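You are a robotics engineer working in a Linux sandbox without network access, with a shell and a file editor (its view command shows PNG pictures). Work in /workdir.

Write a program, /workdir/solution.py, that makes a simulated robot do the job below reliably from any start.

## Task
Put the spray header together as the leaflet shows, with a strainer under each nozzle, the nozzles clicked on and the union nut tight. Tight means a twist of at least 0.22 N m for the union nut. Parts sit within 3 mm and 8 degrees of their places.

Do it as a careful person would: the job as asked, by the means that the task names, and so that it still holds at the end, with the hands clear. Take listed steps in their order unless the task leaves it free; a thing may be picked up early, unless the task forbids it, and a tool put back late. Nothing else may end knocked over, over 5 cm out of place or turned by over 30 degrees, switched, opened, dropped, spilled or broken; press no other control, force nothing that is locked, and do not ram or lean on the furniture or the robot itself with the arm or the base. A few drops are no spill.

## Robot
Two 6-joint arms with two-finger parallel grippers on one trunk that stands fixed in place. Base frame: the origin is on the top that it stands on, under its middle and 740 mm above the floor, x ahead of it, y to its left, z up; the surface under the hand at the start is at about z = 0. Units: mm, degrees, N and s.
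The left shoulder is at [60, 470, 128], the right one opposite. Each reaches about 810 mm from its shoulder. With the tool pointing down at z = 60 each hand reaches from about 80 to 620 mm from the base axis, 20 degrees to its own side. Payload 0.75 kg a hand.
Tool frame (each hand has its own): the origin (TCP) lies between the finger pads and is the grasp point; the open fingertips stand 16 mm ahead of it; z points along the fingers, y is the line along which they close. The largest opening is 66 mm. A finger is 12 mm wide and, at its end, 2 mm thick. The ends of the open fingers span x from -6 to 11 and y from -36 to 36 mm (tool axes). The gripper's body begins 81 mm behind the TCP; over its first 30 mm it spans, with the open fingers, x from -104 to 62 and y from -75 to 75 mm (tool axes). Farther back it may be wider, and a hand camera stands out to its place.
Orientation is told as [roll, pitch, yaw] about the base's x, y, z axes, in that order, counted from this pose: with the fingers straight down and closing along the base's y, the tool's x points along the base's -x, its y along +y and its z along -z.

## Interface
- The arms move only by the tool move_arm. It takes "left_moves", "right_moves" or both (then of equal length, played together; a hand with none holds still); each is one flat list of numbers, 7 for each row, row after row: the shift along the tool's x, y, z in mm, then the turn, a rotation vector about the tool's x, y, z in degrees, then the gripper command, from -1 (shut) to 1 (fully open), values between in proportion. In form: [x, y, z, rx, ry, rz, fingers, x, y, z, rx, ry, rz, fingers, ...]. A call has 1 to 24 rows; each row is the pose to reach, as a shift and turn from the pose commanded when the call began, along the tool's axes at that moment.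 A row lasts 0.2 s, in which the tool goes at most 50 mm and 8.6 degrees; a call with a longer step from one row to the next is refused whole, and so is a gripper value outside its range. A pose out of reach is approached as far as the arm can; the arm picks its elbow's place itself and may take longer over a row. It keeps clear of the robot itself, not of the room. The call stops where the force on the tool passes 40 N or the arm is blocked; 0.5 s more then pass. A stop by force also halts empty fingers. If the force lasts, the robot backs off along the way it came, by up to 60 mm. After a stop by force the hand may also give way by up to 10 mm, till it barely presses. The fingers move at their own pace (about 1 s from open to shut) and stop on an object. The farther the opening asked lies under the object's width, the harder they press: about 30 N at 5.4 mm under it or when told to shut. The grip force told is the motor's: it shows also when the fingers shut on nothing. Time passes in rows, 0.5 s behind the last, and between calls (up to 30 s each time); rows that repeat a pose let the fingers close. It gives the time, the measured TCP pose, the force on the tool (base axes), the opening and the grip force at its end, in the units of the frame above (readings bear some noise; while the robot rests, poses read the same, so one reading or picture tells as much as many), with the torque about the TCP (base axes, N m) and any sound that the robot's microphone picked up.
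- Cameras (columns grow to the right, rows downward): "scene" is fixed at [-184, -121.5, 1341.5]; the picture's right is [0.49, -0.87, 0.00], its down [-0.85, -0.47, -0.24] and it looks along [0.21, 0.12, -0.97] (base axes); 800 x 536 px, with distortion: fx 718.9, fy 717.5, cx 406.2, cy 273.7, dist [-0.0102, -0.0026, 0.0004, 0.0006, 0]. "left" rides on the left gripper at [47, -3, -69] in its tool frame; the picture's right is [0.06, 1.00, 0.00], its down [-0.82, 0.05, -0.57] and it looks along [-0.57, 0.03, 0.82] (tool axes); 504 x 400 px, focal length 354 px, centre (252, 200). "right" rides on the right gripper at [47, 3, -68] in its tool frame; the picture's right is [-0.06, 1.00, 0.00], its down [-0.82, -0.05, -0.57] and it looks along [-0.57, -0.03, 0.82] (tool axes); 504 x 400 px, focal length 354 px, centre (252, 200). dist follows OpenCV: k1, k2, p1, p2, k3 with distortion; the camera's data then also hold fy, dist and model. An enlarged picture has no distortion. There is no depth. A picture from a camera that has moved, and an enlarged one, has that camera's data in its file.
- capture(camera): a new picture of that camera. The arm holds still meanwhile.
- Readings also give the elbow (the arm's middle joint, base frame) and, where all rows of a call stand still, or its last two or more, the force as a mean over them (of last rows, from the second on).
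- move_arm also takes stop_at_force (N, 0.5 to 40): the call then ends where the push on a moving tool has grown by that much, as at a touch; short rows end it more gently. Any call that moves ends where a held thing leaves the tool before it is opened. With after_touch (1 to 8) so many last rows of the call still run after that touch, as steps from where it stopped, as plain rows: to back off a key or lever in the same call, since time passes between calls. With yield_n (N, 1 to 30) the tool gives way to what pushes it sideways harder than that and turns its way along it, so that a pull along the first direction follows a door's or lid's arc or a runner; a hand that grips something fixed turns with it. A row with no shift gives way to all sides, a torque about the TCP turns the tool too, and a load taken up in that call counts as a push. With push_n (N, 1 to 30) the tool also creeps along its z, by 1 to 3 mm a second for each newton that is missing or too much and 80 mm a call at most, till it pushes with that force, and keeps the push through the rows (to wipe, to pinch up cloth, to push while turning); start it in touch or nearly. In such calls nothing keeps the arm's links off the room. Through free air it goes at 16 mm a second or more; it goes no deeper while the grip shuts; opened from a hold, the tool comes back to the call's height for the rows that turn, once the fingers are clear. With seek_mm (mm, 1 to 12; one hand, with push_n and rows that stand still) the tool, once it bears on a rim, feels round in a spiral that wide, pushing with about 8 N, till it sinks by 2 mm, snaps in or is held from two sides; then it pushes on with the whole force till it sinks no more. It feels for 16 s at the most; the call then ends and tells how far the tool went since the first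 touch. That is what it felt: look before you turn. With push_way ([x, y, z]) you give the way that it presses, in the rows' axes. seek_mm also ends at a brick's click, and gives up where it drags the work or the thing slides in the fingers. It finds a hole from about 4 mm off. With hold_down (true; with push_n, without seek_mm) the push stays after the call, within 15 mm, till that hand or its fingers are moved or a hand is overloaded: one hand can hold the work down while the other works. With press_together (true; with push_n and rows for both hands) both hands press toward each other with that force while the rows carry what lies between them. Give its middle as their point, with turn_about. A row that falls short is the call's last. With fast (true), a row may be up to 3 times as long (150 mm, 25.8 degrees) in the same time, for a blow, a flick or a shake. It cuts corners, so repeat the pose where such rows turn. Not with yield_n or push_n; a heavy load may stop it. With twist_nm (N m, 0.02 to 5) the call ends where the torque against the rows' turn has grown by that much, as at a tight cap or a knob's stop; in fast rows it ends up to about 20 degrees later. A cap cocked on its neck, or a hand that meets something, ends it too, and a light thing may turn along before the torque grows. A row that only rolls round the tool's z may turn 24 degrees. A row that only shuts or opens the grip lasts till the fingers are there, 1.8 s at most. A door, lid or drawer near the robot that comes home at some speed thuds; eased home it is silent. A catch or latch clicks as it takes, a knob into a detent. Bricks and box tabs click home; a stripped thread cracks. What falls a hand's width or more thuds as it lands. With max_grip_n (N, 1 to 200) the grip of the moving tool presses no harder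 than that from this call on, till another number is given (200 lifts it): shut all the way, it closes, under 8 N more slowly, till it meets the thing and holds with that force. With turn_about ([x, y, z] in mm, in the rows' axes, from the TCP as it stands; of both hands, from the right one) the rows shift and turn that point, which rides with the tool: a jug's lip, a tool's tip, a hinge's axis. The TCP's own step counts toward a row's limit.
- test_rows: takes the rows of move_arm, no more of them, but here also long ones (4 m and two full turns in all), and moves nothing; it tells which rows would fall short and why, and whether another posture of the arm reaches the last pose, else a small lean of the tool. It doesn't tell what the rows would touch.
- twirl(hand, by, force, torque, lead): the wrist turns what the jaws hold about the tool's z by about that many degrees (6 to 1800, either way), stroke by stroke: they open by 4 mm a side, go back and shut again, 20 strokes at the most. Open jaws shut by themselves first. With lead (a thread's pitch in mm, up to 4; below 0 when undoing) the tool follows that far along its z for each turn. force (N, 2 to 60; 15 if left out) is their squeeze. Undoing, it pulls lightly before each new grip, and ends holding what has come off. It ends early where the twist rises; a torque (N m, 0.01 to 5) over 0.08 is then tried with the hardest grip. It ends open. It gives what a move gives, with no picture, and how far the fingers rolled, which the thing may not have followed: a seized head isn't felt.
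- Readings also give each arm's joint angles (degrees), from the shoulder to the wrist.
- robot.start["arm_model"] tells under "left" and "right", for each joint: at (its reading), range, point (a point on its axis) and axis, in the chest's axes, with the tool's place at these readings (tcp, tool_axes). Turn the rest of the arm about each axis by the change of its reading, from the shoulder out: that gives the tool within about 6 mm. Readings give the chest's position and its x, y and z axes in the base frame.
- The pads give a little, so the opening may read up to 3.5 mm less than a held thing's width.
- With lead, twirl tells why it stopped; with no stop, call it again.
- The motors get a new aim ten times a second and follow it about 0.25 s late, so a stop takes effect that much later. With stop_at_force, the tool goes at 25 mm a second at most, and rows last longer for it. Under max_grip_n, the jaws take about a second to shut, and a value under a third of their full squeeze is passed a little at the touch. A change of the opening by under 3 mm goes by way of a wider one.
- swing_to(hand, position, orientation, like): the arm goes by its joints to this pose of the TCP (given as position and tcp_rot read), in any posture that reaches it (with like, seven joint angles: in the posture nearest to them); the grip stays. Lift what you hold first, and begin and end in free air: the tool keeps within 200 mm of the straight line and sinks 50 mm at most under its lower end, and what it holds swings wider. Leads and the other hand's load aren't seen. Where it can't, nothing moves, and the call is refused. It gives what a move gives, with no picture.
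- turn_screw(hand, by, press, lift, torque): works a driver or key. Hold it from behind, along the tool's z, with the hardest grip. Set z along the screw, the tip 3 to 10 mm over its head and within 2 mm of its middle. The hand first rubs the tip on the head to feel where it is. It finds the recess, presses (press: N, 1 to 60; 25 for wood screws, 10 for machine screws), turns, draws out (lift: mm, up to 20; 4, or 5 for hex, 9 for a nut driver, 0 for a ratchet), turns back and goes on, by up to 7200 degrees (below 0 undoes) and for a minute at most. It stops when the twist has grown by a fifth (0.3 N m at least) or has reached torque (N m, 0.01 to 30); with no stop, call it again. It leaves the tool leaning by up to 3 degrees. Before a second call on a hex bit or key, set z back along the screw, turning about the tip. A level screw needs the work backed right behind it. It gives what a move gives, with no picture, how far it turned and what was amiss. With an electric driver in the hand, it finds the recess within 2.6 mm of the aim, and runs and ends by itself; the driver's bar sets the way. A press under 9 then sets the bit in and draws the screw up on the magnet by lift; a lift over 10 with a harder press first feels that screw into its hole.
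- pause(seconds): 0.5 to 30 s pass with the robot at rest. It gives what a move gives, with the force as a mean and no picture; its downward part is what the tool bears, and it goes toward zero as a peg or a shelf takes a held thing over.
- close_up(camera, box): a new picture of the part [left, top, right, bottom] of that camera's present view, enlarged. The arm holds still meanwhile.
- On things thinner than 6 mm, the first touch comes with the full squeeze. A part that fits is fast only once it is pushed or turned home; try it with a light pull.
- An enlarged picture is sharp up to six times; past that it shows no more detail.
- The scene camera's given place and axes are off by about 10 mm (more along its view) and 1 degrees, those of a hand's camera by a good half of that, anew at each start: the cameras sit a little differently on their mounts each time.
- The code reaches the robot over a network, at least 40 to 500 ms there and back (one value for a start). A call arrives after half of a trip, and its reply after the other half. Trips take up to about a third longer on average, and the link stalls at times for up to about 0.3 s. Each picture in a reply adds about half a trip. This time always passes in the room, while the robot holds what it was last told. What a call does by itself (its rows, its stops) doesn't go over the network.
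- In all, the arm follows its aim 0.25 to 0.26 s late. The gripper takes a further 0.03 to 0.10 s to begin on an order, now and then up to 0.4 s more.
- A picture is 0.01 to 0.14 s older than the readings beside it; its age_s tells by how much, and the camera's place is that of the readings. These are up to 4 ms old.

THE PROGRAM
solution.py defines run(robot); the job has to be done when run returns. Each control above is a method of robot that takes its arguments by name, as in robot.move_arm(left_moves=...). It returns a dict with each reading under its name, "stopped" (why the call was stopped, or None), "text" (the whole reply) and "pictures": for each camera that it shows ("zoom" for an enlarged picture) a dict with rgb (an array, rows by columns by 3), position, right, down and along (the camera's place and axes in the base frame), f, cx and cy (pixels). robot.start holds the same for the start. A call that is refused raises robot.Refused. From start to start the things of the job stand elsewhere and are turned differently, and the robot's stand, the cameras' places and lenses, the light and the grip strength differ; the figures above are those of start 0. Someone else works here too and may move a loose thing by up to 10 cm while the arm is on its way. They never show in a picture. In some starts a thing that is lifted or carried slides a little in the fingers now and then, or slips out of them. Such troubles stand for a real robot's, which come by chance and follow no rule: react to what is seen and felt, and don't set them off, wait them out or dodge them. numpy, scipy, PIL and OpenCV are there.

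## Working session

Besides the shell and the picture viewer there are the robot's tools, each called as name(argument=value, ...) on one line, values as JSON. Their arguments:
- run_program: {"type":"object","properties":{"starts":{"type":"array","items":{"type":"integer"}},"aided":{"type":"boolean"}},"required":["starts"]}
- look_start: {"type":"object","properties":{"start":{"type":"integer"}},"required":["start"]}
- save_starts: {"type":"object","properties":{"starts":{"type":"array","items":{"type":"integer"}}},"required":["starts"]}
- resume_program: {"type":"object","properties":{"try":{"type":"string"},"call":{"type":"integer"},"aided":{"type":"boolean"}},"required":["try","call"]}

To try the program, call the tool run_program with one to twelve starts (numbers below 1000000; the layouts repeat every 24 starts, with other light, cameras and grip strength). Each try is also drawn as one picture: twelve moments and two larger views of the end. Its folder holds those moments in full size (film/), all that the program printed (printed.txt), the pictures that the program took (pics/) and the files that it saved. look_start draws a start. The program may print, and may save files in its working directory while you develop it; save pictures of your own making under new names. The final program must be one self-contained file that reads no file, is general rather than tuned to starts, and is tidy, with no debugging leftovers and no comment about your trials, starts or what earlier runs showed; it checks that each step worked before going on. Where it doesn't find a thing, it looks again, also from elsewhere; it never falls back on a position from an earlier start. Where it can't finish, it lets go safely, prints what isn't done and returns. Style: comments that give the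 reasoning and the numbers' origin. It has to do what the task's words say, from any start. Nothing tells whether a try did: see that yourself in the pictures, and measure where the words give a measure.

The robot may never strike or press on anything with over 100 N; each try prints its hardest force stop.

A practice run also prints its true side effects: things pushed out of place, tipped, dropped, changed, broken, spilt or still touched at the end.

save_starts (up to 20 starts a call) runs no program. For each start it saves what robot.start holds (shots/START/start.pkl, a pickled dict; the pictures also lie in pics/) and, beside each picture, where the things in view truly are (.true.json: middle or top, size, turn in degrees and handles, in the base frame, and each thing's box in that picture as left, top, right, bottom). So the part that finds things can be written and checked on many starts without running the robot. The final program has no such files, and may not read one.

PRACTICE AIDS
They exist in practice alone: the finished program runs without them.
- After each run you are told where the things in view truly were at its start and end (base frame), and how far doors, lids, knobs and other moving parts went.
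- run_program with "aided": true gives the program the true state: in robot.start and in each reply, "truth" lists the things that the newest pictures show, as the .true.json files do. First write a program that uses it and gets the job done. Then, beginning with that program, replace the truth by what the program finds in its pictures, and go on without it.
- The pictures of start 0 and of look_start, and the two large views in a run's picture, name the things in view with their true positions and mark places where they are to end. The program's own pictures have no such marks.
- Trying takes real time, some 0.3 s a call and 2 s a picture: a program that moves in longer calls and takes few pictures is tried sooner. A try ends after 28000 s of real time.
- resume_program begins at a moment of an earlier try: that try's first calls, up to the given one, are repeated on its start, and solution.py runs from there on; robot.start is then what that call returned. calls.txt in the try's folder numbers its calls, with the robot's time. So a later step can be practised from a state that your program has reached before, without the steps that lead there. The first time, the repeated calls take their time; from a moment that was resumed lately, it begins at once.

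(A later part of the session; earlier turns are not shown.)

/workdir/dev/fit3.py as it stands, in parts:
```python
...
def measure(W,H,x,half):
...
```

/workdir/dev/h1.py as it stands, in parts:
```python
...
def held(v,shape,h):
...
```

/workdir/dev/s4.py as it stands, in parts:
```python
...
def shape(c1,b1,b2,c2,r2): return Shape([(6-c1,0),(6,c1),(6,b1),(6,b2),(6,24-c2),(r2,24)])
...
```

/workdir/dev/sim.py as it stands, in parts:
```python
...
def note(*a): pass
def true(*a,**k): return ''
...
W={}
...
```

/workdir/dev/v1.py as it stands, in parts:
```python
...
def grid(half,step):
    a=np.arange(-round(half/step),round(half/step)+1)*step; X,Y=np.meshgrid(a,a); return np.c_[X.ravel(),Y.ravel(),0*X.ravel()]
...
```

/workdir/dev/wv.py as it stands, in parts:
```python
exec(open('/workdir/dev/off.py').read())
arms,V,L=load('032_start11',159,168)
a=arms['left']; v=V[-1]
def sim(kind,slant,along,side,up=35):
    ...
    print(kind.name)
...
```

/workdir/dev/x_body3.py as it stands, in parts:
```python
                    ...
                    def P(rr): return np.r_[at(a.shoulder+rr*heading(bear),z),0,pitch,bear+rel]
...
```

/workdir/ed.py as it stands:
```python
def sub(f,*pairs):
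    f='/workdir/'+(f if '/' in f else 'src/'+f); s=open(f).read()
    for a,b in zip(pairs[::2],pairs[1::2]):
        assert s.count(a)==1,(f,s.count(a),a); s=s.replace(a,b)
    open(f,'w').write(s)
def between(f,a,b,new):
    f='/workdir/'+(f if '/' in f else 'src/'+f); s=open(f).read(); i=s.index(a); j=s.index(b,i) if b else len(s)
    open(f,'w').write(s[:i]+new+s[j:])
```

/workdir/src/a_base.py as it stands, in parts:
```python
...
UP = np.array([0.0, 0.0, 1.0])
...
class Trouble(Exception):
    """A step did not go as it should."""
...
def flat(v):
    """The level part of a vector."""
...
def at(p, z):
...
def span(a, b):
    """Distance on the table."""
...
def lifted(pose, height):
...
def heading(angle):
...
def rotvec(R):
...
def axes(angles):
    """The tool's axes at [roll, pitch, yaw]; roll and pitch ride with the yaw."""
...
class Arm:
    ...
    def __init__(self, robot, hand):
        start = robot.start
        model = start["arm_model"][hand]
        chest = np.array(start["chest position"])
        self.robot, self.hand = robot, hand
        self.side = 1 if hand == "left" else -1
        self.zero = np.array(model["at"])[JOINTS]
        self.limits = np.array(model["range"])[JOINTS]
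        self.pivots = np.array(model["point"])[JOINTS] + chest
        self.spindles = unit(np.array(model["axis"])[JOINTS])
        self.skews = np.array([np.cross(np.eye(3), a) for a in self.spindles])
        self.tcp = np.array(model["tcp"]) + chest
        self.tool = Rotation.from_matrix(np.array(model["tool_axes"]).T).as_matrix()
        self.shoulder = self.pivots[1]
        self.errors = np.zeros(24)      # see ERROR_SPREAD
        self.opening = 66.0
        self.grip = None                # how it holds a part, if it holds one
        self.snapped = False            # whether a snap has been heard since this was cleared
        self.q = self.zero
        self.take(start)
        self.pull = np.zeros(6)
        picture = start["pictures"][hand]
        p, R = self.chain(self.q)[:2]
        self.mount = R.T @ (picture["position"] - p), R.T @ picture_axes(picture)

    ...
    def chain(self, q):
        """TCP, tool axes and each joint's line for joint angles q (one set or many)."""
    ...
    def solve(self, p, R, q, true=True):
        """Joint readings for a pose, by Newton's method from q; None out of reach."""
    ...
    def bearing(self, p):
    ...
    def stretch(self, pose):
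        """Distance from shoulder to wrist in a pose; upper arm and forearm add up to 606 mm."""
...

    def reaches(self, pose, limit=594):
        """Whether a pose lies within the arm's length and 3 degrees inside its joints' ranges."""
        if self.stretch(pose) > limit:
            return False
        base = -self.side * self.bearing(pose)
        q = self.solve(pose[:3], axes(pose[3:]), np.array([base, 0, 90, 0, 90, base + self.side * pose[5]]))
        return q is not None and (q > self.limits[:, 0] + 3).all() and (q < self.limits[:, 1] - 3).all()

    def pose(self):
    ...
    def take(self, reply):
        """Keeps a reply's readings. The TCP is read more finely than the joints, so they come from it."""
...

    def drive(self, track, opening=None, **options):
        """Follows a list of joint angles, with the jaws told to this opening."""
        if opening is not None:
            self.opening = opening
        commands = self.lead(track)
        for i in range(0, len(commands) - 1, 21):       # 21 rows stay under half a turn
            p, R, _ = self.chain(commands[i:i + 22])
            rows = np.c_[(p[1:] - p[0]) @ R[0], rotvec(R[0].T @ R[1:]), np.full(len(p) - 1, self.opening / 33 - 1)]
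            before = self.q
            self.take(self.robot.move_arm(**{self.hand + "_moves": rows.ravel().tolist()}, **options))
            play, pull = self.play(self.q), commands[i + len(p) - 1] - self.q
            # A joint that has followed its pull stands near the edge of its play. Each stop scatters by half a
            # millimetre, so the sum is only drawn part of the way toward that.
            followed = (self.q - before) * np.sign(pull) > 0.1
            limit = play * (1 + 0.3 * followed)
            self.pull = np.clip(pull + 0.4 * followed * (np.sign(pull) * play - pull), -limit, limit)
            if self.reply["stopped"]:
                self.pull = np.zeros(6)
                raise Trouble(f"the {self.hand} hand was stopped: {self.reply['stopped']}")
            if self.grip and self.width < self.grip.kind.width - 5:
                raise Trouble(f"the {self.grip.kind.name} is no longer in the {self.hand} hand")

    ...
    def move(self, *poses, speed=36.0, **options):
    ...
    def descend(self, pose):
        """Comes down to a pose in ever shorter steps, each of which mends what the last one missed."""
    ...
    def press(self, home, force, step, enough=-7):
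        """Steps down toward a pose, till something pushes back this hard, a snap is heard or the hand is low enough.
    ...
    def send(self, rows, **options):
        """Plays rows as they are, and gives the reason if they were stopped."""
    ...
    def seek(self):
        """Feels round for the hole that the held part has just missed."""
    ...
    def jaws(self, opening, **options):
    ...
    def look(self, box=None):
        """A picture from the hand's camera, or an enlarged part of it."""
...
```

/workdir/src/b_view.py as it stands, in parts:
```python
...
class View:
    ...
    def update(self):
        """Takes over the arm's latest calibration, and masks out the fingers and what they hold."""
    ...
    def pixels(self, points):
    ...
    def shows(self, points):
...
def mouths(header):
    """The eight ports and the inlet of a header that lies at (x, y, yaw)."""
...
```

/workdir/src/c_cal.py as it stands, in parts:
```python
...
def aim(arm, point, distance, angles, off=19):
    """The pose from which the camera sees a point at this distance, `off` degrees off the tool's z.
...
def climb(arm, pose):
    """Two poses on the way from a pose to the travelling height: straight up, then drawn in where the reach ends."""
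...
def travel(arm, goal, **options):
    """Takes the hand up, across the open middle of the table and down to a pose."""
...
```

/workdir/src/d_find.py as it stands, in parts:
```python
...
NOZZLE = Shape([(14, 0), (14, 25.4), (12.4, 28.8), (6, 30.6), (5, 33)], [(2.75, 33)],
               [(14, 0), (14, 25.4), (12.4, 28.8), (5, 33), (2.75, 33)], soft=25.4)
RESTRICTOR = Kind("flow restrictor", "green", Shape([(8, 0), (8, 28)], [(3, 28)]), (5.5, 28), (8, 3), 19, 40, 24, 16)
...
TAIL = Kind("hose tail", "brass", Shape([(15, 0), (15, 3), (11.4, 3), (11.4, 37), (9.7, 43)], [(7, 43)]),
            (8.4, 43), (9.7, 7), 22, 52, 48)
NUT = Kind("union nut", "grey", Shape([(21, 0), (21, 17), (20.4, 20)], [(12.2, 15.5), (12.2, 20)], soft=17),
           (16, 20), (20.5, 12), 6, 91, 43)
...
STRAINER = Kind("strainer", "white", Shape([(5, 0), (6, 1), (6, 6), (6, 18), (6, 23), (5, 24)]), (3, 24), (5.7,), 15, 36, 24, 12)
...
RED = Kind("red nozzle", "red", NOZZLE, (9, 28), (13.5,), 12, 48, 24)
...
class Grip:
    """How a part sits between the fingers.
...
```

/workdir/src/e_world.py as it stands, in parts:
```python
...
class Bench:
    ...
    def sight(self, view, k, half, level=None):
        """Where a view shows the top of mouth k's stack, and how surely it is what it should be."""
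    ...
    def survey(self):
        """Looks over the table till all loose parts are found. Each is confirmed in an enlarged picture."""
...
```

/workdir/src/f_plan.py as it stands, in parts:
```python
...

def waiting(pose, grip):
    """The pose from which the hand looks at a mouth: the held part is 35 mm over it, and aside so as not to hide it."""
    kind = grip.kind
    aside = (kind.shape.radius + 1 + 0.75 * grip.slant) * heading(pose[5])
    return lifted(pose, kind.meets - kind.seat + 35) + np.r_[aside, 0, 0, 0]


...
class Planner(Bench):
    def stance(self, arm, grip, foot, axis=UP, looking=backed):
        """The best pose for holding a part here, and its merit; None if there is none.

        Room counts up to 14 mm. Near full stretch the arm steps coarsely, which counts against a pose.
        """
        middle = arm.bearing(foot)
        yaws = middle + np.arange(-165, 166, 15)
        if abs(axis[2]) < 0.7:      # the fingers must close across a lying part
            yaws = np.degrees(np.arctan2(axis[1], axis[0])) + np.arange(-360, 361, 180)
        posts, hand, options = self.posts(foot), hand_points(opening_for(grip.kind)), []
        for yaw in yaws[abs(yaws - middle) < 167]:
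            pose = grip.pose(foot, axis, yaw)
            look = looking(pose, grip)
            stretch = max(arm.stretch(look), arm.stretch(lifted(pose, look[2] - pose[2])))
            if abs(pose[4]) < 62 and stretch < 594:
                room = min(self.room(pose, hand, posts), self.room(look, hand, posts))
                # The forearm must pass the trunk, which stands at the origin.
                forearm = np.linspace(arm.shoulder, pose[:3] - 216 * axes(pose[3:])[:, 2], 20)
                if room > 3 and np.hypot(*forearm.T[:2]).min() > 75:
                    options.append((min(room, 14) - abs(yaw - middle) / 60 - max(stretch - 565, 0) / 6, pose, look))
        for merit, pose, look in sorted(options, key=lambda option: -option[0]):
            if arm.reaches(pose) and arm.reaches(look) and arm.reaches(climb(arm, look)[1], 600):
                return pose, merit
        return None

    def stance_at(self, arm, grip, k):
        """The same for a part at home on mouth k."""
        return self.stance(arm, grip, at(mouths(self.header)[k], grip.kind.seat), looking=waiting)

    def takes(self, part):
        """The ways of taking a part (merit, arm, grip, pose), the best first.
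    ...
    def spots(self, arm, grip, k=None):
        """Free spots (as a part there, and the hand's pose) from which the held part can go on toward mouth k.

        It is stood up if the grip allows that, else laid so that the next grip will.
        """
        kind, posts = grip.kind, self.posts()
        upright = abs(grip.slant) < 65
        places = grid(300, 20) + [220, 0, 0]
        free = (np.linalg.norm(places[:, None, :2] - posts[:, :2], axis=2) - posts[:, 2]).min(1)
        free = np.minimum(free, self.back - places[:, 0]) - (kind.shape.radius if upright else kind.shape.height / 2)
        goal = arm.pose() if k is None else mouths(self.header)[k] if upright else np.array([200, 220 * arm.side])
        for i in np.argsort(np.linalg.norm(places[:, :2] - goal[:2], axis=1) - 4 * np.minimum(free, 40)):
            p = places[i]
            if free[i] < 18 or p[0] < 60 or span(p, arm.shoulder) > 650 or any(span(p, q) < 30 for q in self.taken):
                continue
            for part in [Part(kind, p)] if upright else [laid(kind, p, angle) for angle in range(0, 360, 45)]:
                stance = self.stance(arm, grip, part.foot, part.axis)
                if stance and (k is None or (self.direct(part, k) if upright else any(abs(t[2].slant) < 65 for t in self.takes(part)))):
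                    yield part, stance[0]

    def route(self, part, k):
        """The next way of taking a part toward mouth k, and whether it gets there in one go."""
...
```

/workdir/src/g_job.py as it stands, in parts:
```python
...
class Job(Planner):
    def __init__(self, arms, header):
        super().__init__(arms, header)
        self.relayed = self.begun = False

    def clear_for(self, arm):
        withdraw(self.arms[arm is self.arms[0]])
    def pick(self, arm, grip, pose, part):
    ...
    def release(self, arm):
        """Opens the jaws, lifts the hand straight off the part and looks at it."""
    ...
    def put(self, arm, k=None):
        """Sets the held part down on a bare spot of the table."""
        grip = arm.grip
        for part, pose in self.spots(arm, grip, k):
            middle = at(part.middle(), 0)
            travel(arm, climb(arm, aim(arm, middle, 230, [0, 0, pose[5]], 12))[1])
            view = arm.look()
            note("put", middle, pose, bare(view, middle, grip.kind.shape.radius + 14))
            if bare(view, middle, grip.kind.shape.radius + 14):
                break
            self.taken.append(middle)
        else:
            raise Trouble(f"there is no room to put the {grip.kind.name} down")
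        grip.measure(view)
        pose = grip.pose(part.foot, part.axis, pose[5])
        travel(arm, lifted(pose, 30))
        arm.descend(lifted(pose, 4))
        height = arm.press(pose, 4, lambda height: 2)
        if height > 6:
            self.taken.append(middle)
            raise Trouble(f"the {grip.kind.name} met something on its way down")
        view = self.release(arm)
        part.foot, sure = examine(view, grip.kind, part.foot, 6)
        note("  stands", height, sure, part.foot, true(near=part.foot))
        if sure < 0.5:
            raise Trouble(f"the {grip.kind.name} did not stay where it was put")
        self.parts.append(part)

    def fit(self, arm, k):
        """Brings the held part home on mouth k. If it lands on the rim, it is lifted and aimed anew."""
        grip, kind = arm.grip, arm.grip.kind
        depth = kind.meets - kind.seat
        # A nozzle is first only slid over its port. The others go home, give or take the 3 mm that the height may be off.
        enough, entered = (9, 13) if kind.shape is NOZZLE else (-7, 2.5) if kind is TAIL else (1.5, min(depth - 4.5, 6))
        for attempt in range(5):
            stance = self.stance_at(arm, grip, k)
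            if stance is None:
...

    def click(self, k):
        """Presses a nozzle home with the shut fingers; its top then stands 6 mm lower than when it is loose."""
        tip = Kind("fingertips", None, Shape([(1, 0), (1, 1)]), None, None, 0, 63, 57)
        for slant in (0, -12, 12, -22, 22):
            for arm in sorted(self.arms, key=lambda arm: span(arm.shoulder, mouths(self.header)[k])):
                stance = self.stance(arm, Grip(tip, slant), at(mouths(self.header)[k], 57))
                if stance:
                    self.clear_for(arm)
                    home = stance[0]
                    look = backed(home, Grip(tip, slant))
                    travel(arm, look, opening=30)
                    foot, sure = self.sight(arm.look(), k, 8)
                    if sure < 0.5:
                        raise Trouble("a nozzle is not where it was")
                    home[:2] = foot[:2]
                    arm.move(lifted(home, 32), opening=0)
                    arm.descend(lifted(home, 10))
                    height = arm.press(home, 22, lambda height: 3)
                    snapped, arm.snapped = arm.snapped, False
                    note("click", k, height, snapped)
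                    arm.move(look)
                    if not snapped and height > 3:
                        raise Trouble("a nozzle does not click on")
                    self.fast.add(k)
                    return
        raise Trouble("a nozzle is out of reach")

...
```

```bash
cd /workdir && cp -r src src_032 && python3 - <<'E'
from ed import *
sub('a_base.py',
'''        self.snapped = False            # whether a snap has been heard since this was cleared
''','''        self.snapped = False            # whether a snap has been heard since this was cleared
        self.berth = 4.0                # mm that it stays off the limit round its own base
''',
'''        if self.stretch(pose) > limit:
            return False
        base = -self.side * self.bearing(pose)
        q = self.solve(pose[:3], axes(pose[3:]), np.array([base, 0, 90, 0, 90, base + self.side * pose[5]]))
        return q is not None and (q > self.limits[:, 0] + 3).all() and (q < self.limits[:, 1] - 3).all()
''','''        q = self.posture(pose) if self.stretch(pose) <= limit else None
        return q is not None and (q > self.limits[:, 0] + 3).all() and (q < self.limits[:, 1] - 3).all()

    def clears(self, poses):
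        """Whether the robot's own check lets the hand through these poses close to its base, with some berth."""
        track = [self.posture(pose - np.r_[self.berth * heading(self.bearing(pose)), 0, 0, 0]) for pose in poses]
        if any(q is None for q in track):
            return False
        commands = np.vstack([np.linspace(self.q + self.pull, track[0], 8, endpoint=False), track])
        return "short" not in self.robot.test_rows(**self.rows(commands))["text"]
''',
'''    def reaches(self, pose, limit=594):''','''    def posture(self, pose):
        """Joint readings for a pose, with the elbow up; None out of reach."""
        base = -self.side * self.bearing(pose)
        return self.solve(pose[:3], axes(pose[3:]), np.array([base, 0, 90, 0, 90, base + self.side * pose[5]]))

    def reaches(self, pose, limit=594):''',
'''    def drive(self, track, opening=None, **options):''','''    def rows(self, commands):
        """The arguments of a move from the first of these joint commands through the others."""
        p, R, _ = self.chain(commands)
        rows = np.c_[(p[1:] - p[0]) @ R[0], rotvec(R[0].T @ R[1:]), np.full(len(p) - 1, self.opening / 33 - 1)]
        return {self.hand + "_moves": rows.ravel().tolist()}

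    def drive(self, track, opening=None, **options):''',
'''            p, R, _ = self.chain(commands[i:i + 22])
            rows = np.c_[(p[1:] - p[0]) @ R[0], rotvec(R[0].T @ R[1:]), np.full(len(p) - 1, self.opening / 33 - 1)]
            before = self.q
            self.take(self.robot.move_arm(**{self.hand + "_moves": rows.ravel().tolist()}, **options))
            play, pull = self.play(self.q), commands[i + len(p) - 1] - self.q
''','''            before, batch = self.q, commands[i:i + 22]
            self.take(self.robot.move_arm(**self.rows(batch), **options))
            play, pull = self.play(self.q), batch[-1] - self.q
''',
'''            if self.grip and self.width''','''            if "robot's body" in self.reply["text"]:
                # The base bulges, so that from here even straight up may be refused; outward is not.
                self.berth += 3
                self.send([[*(15 * heading(self.bearing(self.pose())) @ axes(self.pose()[3:])), 0, 0, 0]])
                raise Trouble(f"the {self.hand} hand came too close to the robot")
            if self.grip and self.width''')

sub('f_plan.py',
'''def waiting(pose, grip):
    """The pose from which the hand looks at a mouth: the held part is 35 mm over it, and aside so as not to hide it."""
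    kind = grip.kind
    aside = (kind.shape.radius + 1 + 0.75 * grip.slant) * heading(pose[5])
    return lifted(pose, kind.meets - kind.seat + 35) + np.r_[aside, 0, 0, 0]
''','''def waiting(pose, grip, attempt=0):
    """The pose from which the hand looks at a mouth: the held part is 35 mm over it, and aside so as not to hide it.

    A small part is looked over. Tail and nut fill too much of the picture, and are looked past, to the left
    or right; so are the others if the first attempt has failed.
    """
    kind = grip.kind
    large = kind in (TAIL, NUT)
    side = (-1) ** attempt * (40 if large else 28 if attempt else 0)
    ahead = kind.shape.radius + 0.75 * grip.slant - (15 if large else 7 if attempt else -1)
    aside = ahead * heading(pose[5]) + side * heading(pose[5] + 90)
    return lifted(pose, kind.meets - kind.seat + 35) + np.r_[aside, 0, 0, 0]
''',
'''        middle = arm.bearing(foot)
        yaws = middle + np.arange(-165, 166, 15)
''','''        middle, distance = arm.bearing(foot), span(foot, arm.shoulder)
        # Close to its base the hand fits only with its fingers closing across the line to the shoulder.
        yaws = middle + (np.arange(-165, 166, 15) if distance > 185 else np.arange(-15, 16, 5))
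''',
'''            if arm.reaches(pose) and arm.reaches(look) and arm.reaches(climb(arm, look)[1], 600):
                return pose, merit
''','''            way = [climb(arm, look)[1], look, *(lifted(pose, height) for height in (50, 35, 20, 10, 0))]
            if (arm.reaches(pose) and arm.reaches(look) and arm.reaches(way[0], 600)
                    and (distance > 235 or arm.clears(way))):
                return pose, merit
''',
'''    def stance_at(self, arm, grip, k):
        """The same for a part at home on mouth k."""
        return self.stance(arm, grip, at(mouths(self.header)[k], grip.kind.seat), looking=waiting)
''','''    def stance_at(self, arm, grip, k, attempt=0):
        """The same for a part at home on mouth k."""
        home = at(mouths(self.header)[k], grip.kind.seat)
        return self.stance(arm, grip, home, looking=lambda pose, grip: waiting(pose, grip, attempt))
''',
'''            if free[i] < 18 or p[0] < 60 or span(p, arm.shoulder) > 650 or any(span(p, q) < 30 for q in self.taken):
''','''            reach = [span(p, each.shoulder) for each in (arm, *self.arms)]
            if free[i] < 18 or p[0] < 60 or reach[0] > 650 or min(reach) <= 235 or any(span(p, q) < 30 for q in self.taken):
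''')

sub('g_job.py',
'''        self.relayed = self.begun = False
''','''        self.relayed = self.begun = False
        self.draws = 0
''',
'''            travel(arm, climb(arm, aim(arm, middle, 230, [0, 0, pose[5]], 12))[1])
''','''            # The spot is looked at past the side of the held part, from the side where the arm stands.
            aside = 90 * heading(pose[5] + 90) * np.sign(heading(pose[5] + 90) @ (arm.shoulder - middle))
            travel(arm, climb(arm, aim(arm, middle + aside, 230, [0, 0, pose[5]], 14))[1])
''')
between('g_job.py','    def fit(self','    def click(self','''    def enter(self, arm, k, attempt):
        """Aims the held part at mouth k and lowers it; says whether it went home. If not, it is lifted off again."""
        grip, kind = arm.grip, arm.grip.kind
        stance = self.stance_at(arm, grip, k, attempt)
        if stance is None:
            return False
        travel(arm, waiting(stance[0], grip, attempt))
        view = arm.look()
        mouth, sure = self.sight(view, k, 8)
        note("fit", k, attempt, stance[0], sure, flat(mouth - mouths(self.header)[k]))
        if sure < 0.5:
            return False
        grip.measure(view)
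        home, depth = grip.pose(at(mouth, kind.seat), UP, stance[0][5]), kind.meets - kind.seat
        arm.move(lifted(home, depth + 22))
        arm.descend(lifted(home, depth + 4))
        note("  over", (arm.pose() - home)[:5], true(kind.name.split()[-1], mouth))
        # Heights may be 2 to 3 mm off. A nozzle is first only slid on: the port's rim stops it at 12, the bead at 6.
        nozzle = kind.shape is NOZZLE
        enough, entered = (9, 10) if nozzle else (-7, 2.5) if kind is TAIL else (1.5, min(depth - 4.5, 6))
        height = arm.press(home, 6, lambda h: 0.5 * h - 3 if 16 < h < depth - 4 else 3.5, enough)
        note("  seat", height, False, true(kind.name.split()[-1], mouth))
        if height > entered and (attempt > 1 or not nozzle):        # seeking might click a nozzle on askew
            arm.seek()
            height = arm.pose()[2] - home[2] - 1.5 * (not nozzle)
            note("  sought", height, arm.reply["stopped"], true(kind.name.split()[-1], mouth))
        if height < entered and nozzle and not arm.snapped:
            # A nozzle clicks on as askew as it is held. Let go for a moment, it drops level onto its bead.
            arm.grip = None
            arm.jaws(kind.width + 6)
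            arm.jaws(0)
            arm.grip = grip
            arm.press(home, 22, lambda height: 3, -9)
            note("  seat", arm.pose()[2] - home[2], arm.snapped, true(kind.name.split()[-1], mouth))
        if height < entered or arm.snapped:
            return True
        arm.move(lifted(arm.pose(), depth + 20 - height))
        return False

    def fit(self, arm, k):
        """Brings the held part home on mouth k, lets go and sees that it stays there."""
        kind, arm.snapped = arm.grip.kind, False
        if not any(self.enter(arm, k, attempt) for attempt in range(5)):
            raise Trouble(f"the {kind.name} did not get into its place")
        if arm.snapped:
            arm.snapped = False
            self.fast.add(k)
        _, sure = self.sight(self.release(arm), k, 8, self.level[k] + 1)
        note("  fitted", sure, true(kind.name.split()[-1], mouths(self.header)[k]))
        if sure < 0.5:
            raise Trouble(f"the {kind.name} was not seen in its place")
        self.level[k] += 1

    def draw_tray(self, blocked):
        """Draws the tray 20 mm off the arm's base, by the nearest strainer that can be gripped."""
        for part in sorted(self.parts, key=lambda part: span(part.foot, blocked.foot)):
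            if part.kind is STRAINER and part.foot[2] > 2 and (takes := self.takes(part)):
                _, arm, grip, pose = takes[0]
                self.pick(arm, grip, pose, part)
                arm.move(arm.pose() + np.r_[20 * heading(arm.bearing(blocked.foot)), 0, 0, 0], speed=5)
                self.release(arm)
                break
        self.draws += 1
        self.survey()

    def bring(self, kind, k):
        """Takes one part a stage nearer to mouth k: onto it, or onto a spot from which that can be done."""
        # Mouths are served from the left, so the part nearest the left arm goes first; a part just set down goes on.
        parts = sorted((part for part in self.parts if part.kind is kind), key=lambda part: span(part.foot, self.arms[0].shoulder))
        part = self.parts[-1] if self.relayed else parts[0]
        self.relayed = False
        if kind is STRAINER and part.foot[2] > 2 and self.draws < 2 and not self.takes(part):
            return self.draw_tray(part)
        (arm, grip, pose), direct = self.route(part, k)
        self.pick(arm, grip, pose, part)
        if direct:
            self.fit(arm, k)
        else:
            self.put(arm, k)
            self.relayed = True

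''')
E
cat dev/sim.py | head -60
```

```text
# kinematic dry run of the planner on the saved layouts
exec(open('/workdir/dev/off.py').read())
import json,time
def note(*a): pass
def true(*a,**k): return ''
class FV:
    pass
W={}
def drive(self,track,opening=None,**o):
    if opening is not None: self.opening=opening
    b=W['b']
    for q in track[::2]+track[-1:]:
        self.q=q; p=self.pose()
        if p[2]>70 or len(track)>6:
            r=b.room(p,hand_points(min(self.opening or 25,66)),b.posts(W.get('but')))
            if r<W['room'][0]: W['room']=(round(r,1),self.hand,p.round())
    W['rows']+=len(track); W['calls']+=1+len(track)//22
    self.width=W['w'] if self.opening==0 else self.opening
Arm.drive=drive; Arm.look=lambda s,box=None: FV()
def press(s,home,*a): s.move(home); return 0,True
Arm.press=press; Grip.measure=lambda *a: None
def examine(v,k,foot,half): return foot,1
def bare(*a): return True
Bench.sight=lambda s,v,k,half,level=None:(mouths(s.header)[k],1)
Job.tighten=lambda s: s.fast.add(8)
op=Job.pick
def pick(s,arm,grip,pose,part):
    W['w']=part.kind.width-1; W['log'].append(part.kind.name[0]+arm.hand[0].upper()+(str(grip.slant) if grip.slant else '')); W['but']=part.foot; op(s,arm,grip,pose,part)
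Job.pick=pick
pu=Job.put
def put(s,arm,k=None): pu(s,arm,k); W['log'].append('>(%d,%d)'%tuple(s.parts[-1].foot[:2]))
Job.put=put
N={'flow restrictor':RESTRICTOR,'sealing washer':WASHER,'hose tail':TAIL,'union nut':NUT,'jet strainer':STRAINER,'blue nozzle':BLUE,'red nozzle':RED}
def layout(n):
    r=R_(); r.start=pickle.load(open(f'/workdir/shots/{n}/start.pkl','rb')); arms=[Arm(r,h) for h in('left','right')]
    T={(t['name'],tuple(t['centre'])):t for f in glob.glob(f'/workdir/shots/{n}/pics/*.true.json') for t in json.load(open(f))['things']}.values()
    h=[t for t in T if t['name']=='spray header'][0]
    b=Job(arms,np.array([*h['centre'][:2],h['yaw']])); b.relayed=False
    b.parts=[Part(N[t['name']],at(t['centre'],t['foot_top_z'][0])) for t in T if t['name'] in N]
    b.back=max([360]+[p.foot[0]+p.kind.shape.radius+15 for p in b.parts]); return b
if __name__=='__main__':
  for n in map(int,sys.argv[1:]):
    try: b=layout(n)
    except IndexError: print(n,'no header'); continue
    W.update(b=b,room=(99,),rows=0,calls=0,log=[],w=0); t0=time.time(); c=len(b.parts)
    try:
        for a in b.arms: withdraw(a)
        while True:
            step=b.next_step()
            if not step:
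                if b.level[8]<4: b.level[8]+=1; continue
                ks=[k for k in range(8) if b.level[k]==0]
                if ks: b.level[ks[0]]=1; continue
                break
            step()
    except Trouble as e: W['log'].append('!!'+str(e))
    print(n,c,' '.join(W['log']),W['room'],W['rows'],W['calls'],round(time.time()-t0),flush=True)
```

```bash
cd /workdir && export OMP_NUM_THREADS=1 OPENBLAS_NUM_THREADS=1; python3 - <<'E'
from ed import *
between('g_job.py','    def enter(self','        arm.move(lifted(home, depth + 22))','''    def take_aim(self, arm, k, attempt):
        """Looks at mouth k and at the held part; the pose that brings that home, or None if the mouth is not seen."""
        grip = arm.grip
        stance = self.stance_at(arm, grip, k, attempt)
        if stance is None:
            return None
        travel(arm, waiting(stance[0], grip, attempt))
        view = arm.look()
        mouth, sure = self.sight(view, k, 8)
        note("fit", k, attempt, stance[0], sure, flat(mouth - mouths(self.header)[k]))
        if sure < 0.5:
            return None
        grip.measure(view)
        return grip.pose(at(mouth, grip.kind.seat), UP, stance[0][5])

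    def enter(self, arm, home, attempt):
        """Lowers the held part into its place; says whether it got there. If not, it is lifted off again."""
        grip, kind = arm.grip, arm.grip.kind
        depth = kind.meets - kind.seat
''')
s=open('src/g_job.py').read().replace('true(kind.name.split()[-1], mouth))','true(kind.name.split()[-1], home))'); open('src/g_job.py','w').write(s)
sub('g_job.py','''        kind, arm.snapped = arm.grip.kind, False
        if not any(self.enter(arm, k, attempt) for attempt in range(5)):
            raise Trouble(f"the {kind.name} did not get into its place")
''','''        kind, unseen, arm.snapped = arm.grip.kind, 0, False
        for attempt in range(5):
            home = self.take_aim(arm, k, attempt)
            unseen += home is None
            if unseen > 1:
                raise Trouble(f"the place for the {kind.name} is not where it was")
            if home is not None and self.enter(arm, home, attempt):
                break
        else:
            raise Trouble(f"the {kind.name} does not go into its place")
''')
sub('dev/sim.py','def press(s,home,*a): s.move(home); return 0,True','def press(s,home,*a): s.move(home); s.snapped=s.grip is None or s.grip.kind.shape is NOZZLE; return 0\ndef clears(s,poses):\n    W["tests"]+=1; return all(span(p,s.shoulder)-s.berth>max(108+.7*min(abs(p[5]-s.bearing(p)+5),90),128-(1.5 if p[4]>0 else 2.7)*p[4]) for p in poses[2:])\nArm.clears=clears\ndef survey(s):\n    b=[p for p in s.parts if p.kind is STRAINER]; W["log"].append("DRAW")\n    for p in b: p.foot=p.foot+20*heading(s.arms[0].bearing(b[0].foot))\nBench.survey=survey',
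"calls=0,log","calls=0,tests=0,log","W['calls'],round","W['calls'],W['tests'],round")
E
cat >> dev/wv.py <<'E'
print('put')
for kind in (RESTRICTOR,TAIL,NUT,RED):
    out=[]
    for slant in (-52,-22,0,22,38):
      for m,yaw in (((300,60,0),-70),((340,-20,0),-30),((200,200,0),20)):
        m=np.array(m,float); g=Grip(kind,slant)
        aside = 90 * heading(yaw + 90) * np.sign(heading(yaw + 90) @ (a.shoulder - m))
        w=climb(a, aim(a, m + aside, 230, [0, 0, yaw], 14))[1]
        v.q=a.posture(w); v.grip=g; v.width=kind.width-1.5; v.update()
        r=kind.shape.radius+14; P=grid(r,1.5); P=m+P[np.linalg.norm(P,axis=1)<r]; out.append(v.shows(P).mean())
    print(kind.name,np.array(out),v.pixels(m),w)
E
python3 dev/wv.py | tail -5; (python3 dev/sim.py 0 1 2 3 4 5 6 7 8 9 10 11 > tmp/s1.txt & python3 dev/sim.py 12 13 14 15 16 17 18 19 20 21 22 23 > tmp/s2.txt; wait); cat tmp/s1.txt tmp/s2.txt | cut -c1-250
```

```text
put
flow restrictor [1. 1. 1. 1. 1. 1. 1. 1. 1. 1. 1. 1. 1. 1. 1.] [92.67 45.44] [157.98 279.95 138.17   0.     0.    20.  ]
hose tail [1.   0.94 0.94 1.   0.94 0.94 1.   0.94 0.94 1.   0.94 0.94 1.   0.94 0.94] [92.67 45.44] [157.98 279.95 138.17   0.     0.    20.  ]
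union nut [1.   0.88 0.88 1.   0.88 0.88 1.   0.88 0.88 1.   0.88 0.88 1.   0.88 0.88] [92.67 45.44] [157.98 279.95 138.17   0.     0.    20.  ]
red nozzle [1.   0.95 0.95 1.   0.95 0.95 1.   0.95 0.95 1.   0.95 0.95 1.   0.95 0.95] [92.67 45.44] [157.98 279.95 138.17   0.     0.    20.  ]
0 15 fL wL12 hL sL sL sL sL sL sL sL sL-12 bR22 bR-22 rL-22 rL-22 (np.float64(15.8), 'right', array([255.,  87.,  91.,   0., -22.,  71.])) 1279 271 96 12
1 15 fL12 wL hL sL sL sL sL sL sL sL sL bL-12 bR-22 rL22 rL-22 (np.float64(15.8), 'right', array([126., 131.,  91.,  -0., -22.,  99.])) 1212 268 53 12
2 15 fL wL hL sL12 sL12 sL sL sL sL sL sL bL-12 bR-22 rL rL12 (np.float64(14.0), 'left', array([ 69., -85.,  41.,   0.,  12.,   1.])) 1252 269 132 13
3 15 fL wL22 hL sL sL sL sL sL sL sL-12 sL-22 bR-12 bR-12 rL12 rR-22 (np.float64(16.7), 'left', array([ 199.,   21.,   71.,   -0.,   22., -133.])) 1286 273 10 17
4 15 fR12 wR22 hR sL sL sL sL-12 sL >(280,-40) sR sR-22 sR-22 sR-12 bR bR rR rR (np.float64(16.7), 'right', array([ 193., -113.,   71.,   -0.,   22.,   70.])) 1346 291 36 21
5 15 fL12 wL hL sL12 sL sL sL sL sL sL sL bL bR >(120,100) bL rL-12 rL-22 (np.float64(18.0), 'left', array([237., 103.,  70.,   0.,  -0., -64.])) 1316 288 92 16
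6 15 fL wL-22 hL sL sL sL sL sL sL sL sL bR >(100,100) bL bR >(100,100) bL rL-12 rL-22 (np.float64(-7.8), 'right', array([ 82.,  11., 138.,   0.,  -0., 161.])) 1477 312 70 19
7 15 fL12 wL hL sL sL sL sL sL sL sL sL-12 bL-12 bR-22 rL-12 rL-12 (np.float64(15.3), 'right', array([213., 141.,  71.,  -0., -22.,  91.])) 1215 266 43 15
8 15 fL wL12 hL sL sL sL sL sL sL sL sL12 bR >(80,100) bL bR22 bR rR >(80,100) rL (np.float64(-11.7), 'right', array([ 43.,  18., 138.,   0.,  -0., 148.])) 1502 314 15 31
9 15 fL wL12 hR sL sL sL sL sL sL sL-12 sL-12 bR-12 bR rR-22 rR-22 (np.float64(-1.2), 'right', array([ 98., 101.,  91.,  -0., -22.,  86.])) 1284 269 112 22
10 15 fR12 wR12 hR sL sL sL sL sR-22 sR-22 sL12 >(320,-80) sR sR22 bR bR rR rR (np.float64(18.0), 'right', array([222., -89.,  70.,   0.,   0.,  67.])) 1491 300 15 30
11 15 fL wL hL sL sL sL sL sL sL sL-22 sL bL-12 bR-22 rL rL22 (np.float64(17.9), 'left', array([ 84., -58.,  98.,   0.,  -0., -57.])) 1269 272 34 24
12 15 fL wL hL12 sL sL sL sL sL sL sL sL bR-22 bR-22 rL12 rL-22 (np.float64(14.4), 'left', array([ 68., -88.,  98.,   0.,  12.,   1.])) 1201 267 111 14
13 15 fL wL hL sL sL sL sL sL sL sL sL bL22 bR12 rL-12 rL-12 (np.float64(18.0), 'left', array([171.,  89.,  70.,   0.,   0., -74.])) 1246 269 96 12
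14 15 fL wL22 hL sL sL sL sL sL sL sL-12 sL-12 bR22 bR-22 rL rL-12 (np.float64(16.7), 'left', array([217.,  68.,  71.,  -0.,  22., -99.])) 1290 271 118 13
15 15 fL12 wL22 hL sL sL sL sL sL sL sL-12 sL-12 bR-22 bR-12 rL-22 rR-22 (np.float64(15.8), 'right', array([194., 124.,  91.,  -0., -22.,  46.])) 1308 276 49 21
16 15 fL12 wL hL sL sL sL sL sL sL sL-12 sL-12 bR-22 bR-22 rL rL (np.float64(15.8), 'right', array([261.,  92.,  91.,  -0., -22.,  86.])) 1254 272 127 14
17 15 fL12 wL12 hL sL sL sL sL sL sL sL-12 sL-12 bR-12 bR-12 rR-22 rR-22 (np.float64(18.0), 'left', array([173.,  28.,  70.,   0.,   0., -76.])) 1198 267 20 15
18 15 fL12 wL hL12 sL sL sL sL sL sL sL sL bL-12 bR >(120,100) bL rL rL (np.float64(13.3), 'left', array([ 94., -13., 125.,   0.,  -0., -26.])) 1303 289 64 16
19 15 fL wL hL sL12 sL sL sL sL sL sL sL bR-22 bR22 rL-12 rL-22 (np.float64(13.9), 'right', array([  24., -176.,  127.,   -0.,   22.,   97.])) 1233 266 80 12
20 15 fL wL12 hL sL12 sL sL sL sL sL sL sL-12 bR-12 bR-22 rL-22 rL-22 (np.float64(14.8), 'right', array([217., 114.,  71.,  -0., -22.,  90.])) 1221 267 126 20
21 15 fL wL12 hL sL sL sL sL sL sL sL sL bL-22 bR >(340,20) bL rL-12 rL-22 (np.float64(15.1), 'left', array([108., -98.,  70.,   0., -12., -85.])) 1246 284 48 26
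22 15 fL12 wL hL sL12 sL sL sL sL sL sL sL bL-12 bR-22 rL-12 rL-22 (np.float64(15.4), 'right', array([205., 149.,  70.,  -0., -22.,  92.])) 1216 265 112 24
23 15 fL12 wL hL sL sL sL sL sL sL sL sL-22 bR >(320,40) bL bR22 rL-12 rL-12 (np.float64(14.2), 'right', array([156., 137.,  95.,  -0.,  22., -83.])) 1404 291 15 29
```

```bash
cd /workdir; ls; wc -l src/*.py; cat dev/q1.py; cat mk.py
```

```text
dev
ed.py
lg.py
mk.py
pics
runs
shots
solution.py
src
src_028
src_032
src_old
start0
tmp
tools_montage.py
  330 src/a_base.py
  320 src/b_view.py
  141 src/c_cal.py
  143 src/d_find.py
  167 src/e_world.py
  119 src/f_plan.py
  299 src/g_job.py
 1519 total
def run(robot):
    r,b=begin(robot,Job)
    try:
        if 'STATE' in globals():
            b.begun=True
            try:
                while step:=b.next_step(): step(); mark(b)
            except Trouble as t: note('TROUBLE',t)
        b.work(); b.free_hands(); note('UNDONE',b.undone())
    except Exception: note(traceback.format_exc())
    finally:
        r.save(); open('notes.txt','w').write(''.join(NOTES))
# usage: mk.py experiment.py [run call]  -> builds solution.py for practice
import sys,glob,pickle,base64
s=''.join(open(f).read() for f in sorted(glob.glob('src/*.py')))+open('dev/dbg.py').read()+open(sys.argv[1]).read()
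if len(sys.argv)>2:
    S=pickle.load(open(f'runs/{sys.argv[2]}/states.pkl','rb'))
    if len(sys.argv)==3: print(list(S)); sys.exit()
    s+='\nSTATE=%r\n'%base64.b64encode(S[int(sys.argv[3])])
open('solution.py','w').write(s); compile(s,'solution.py','exec')
```

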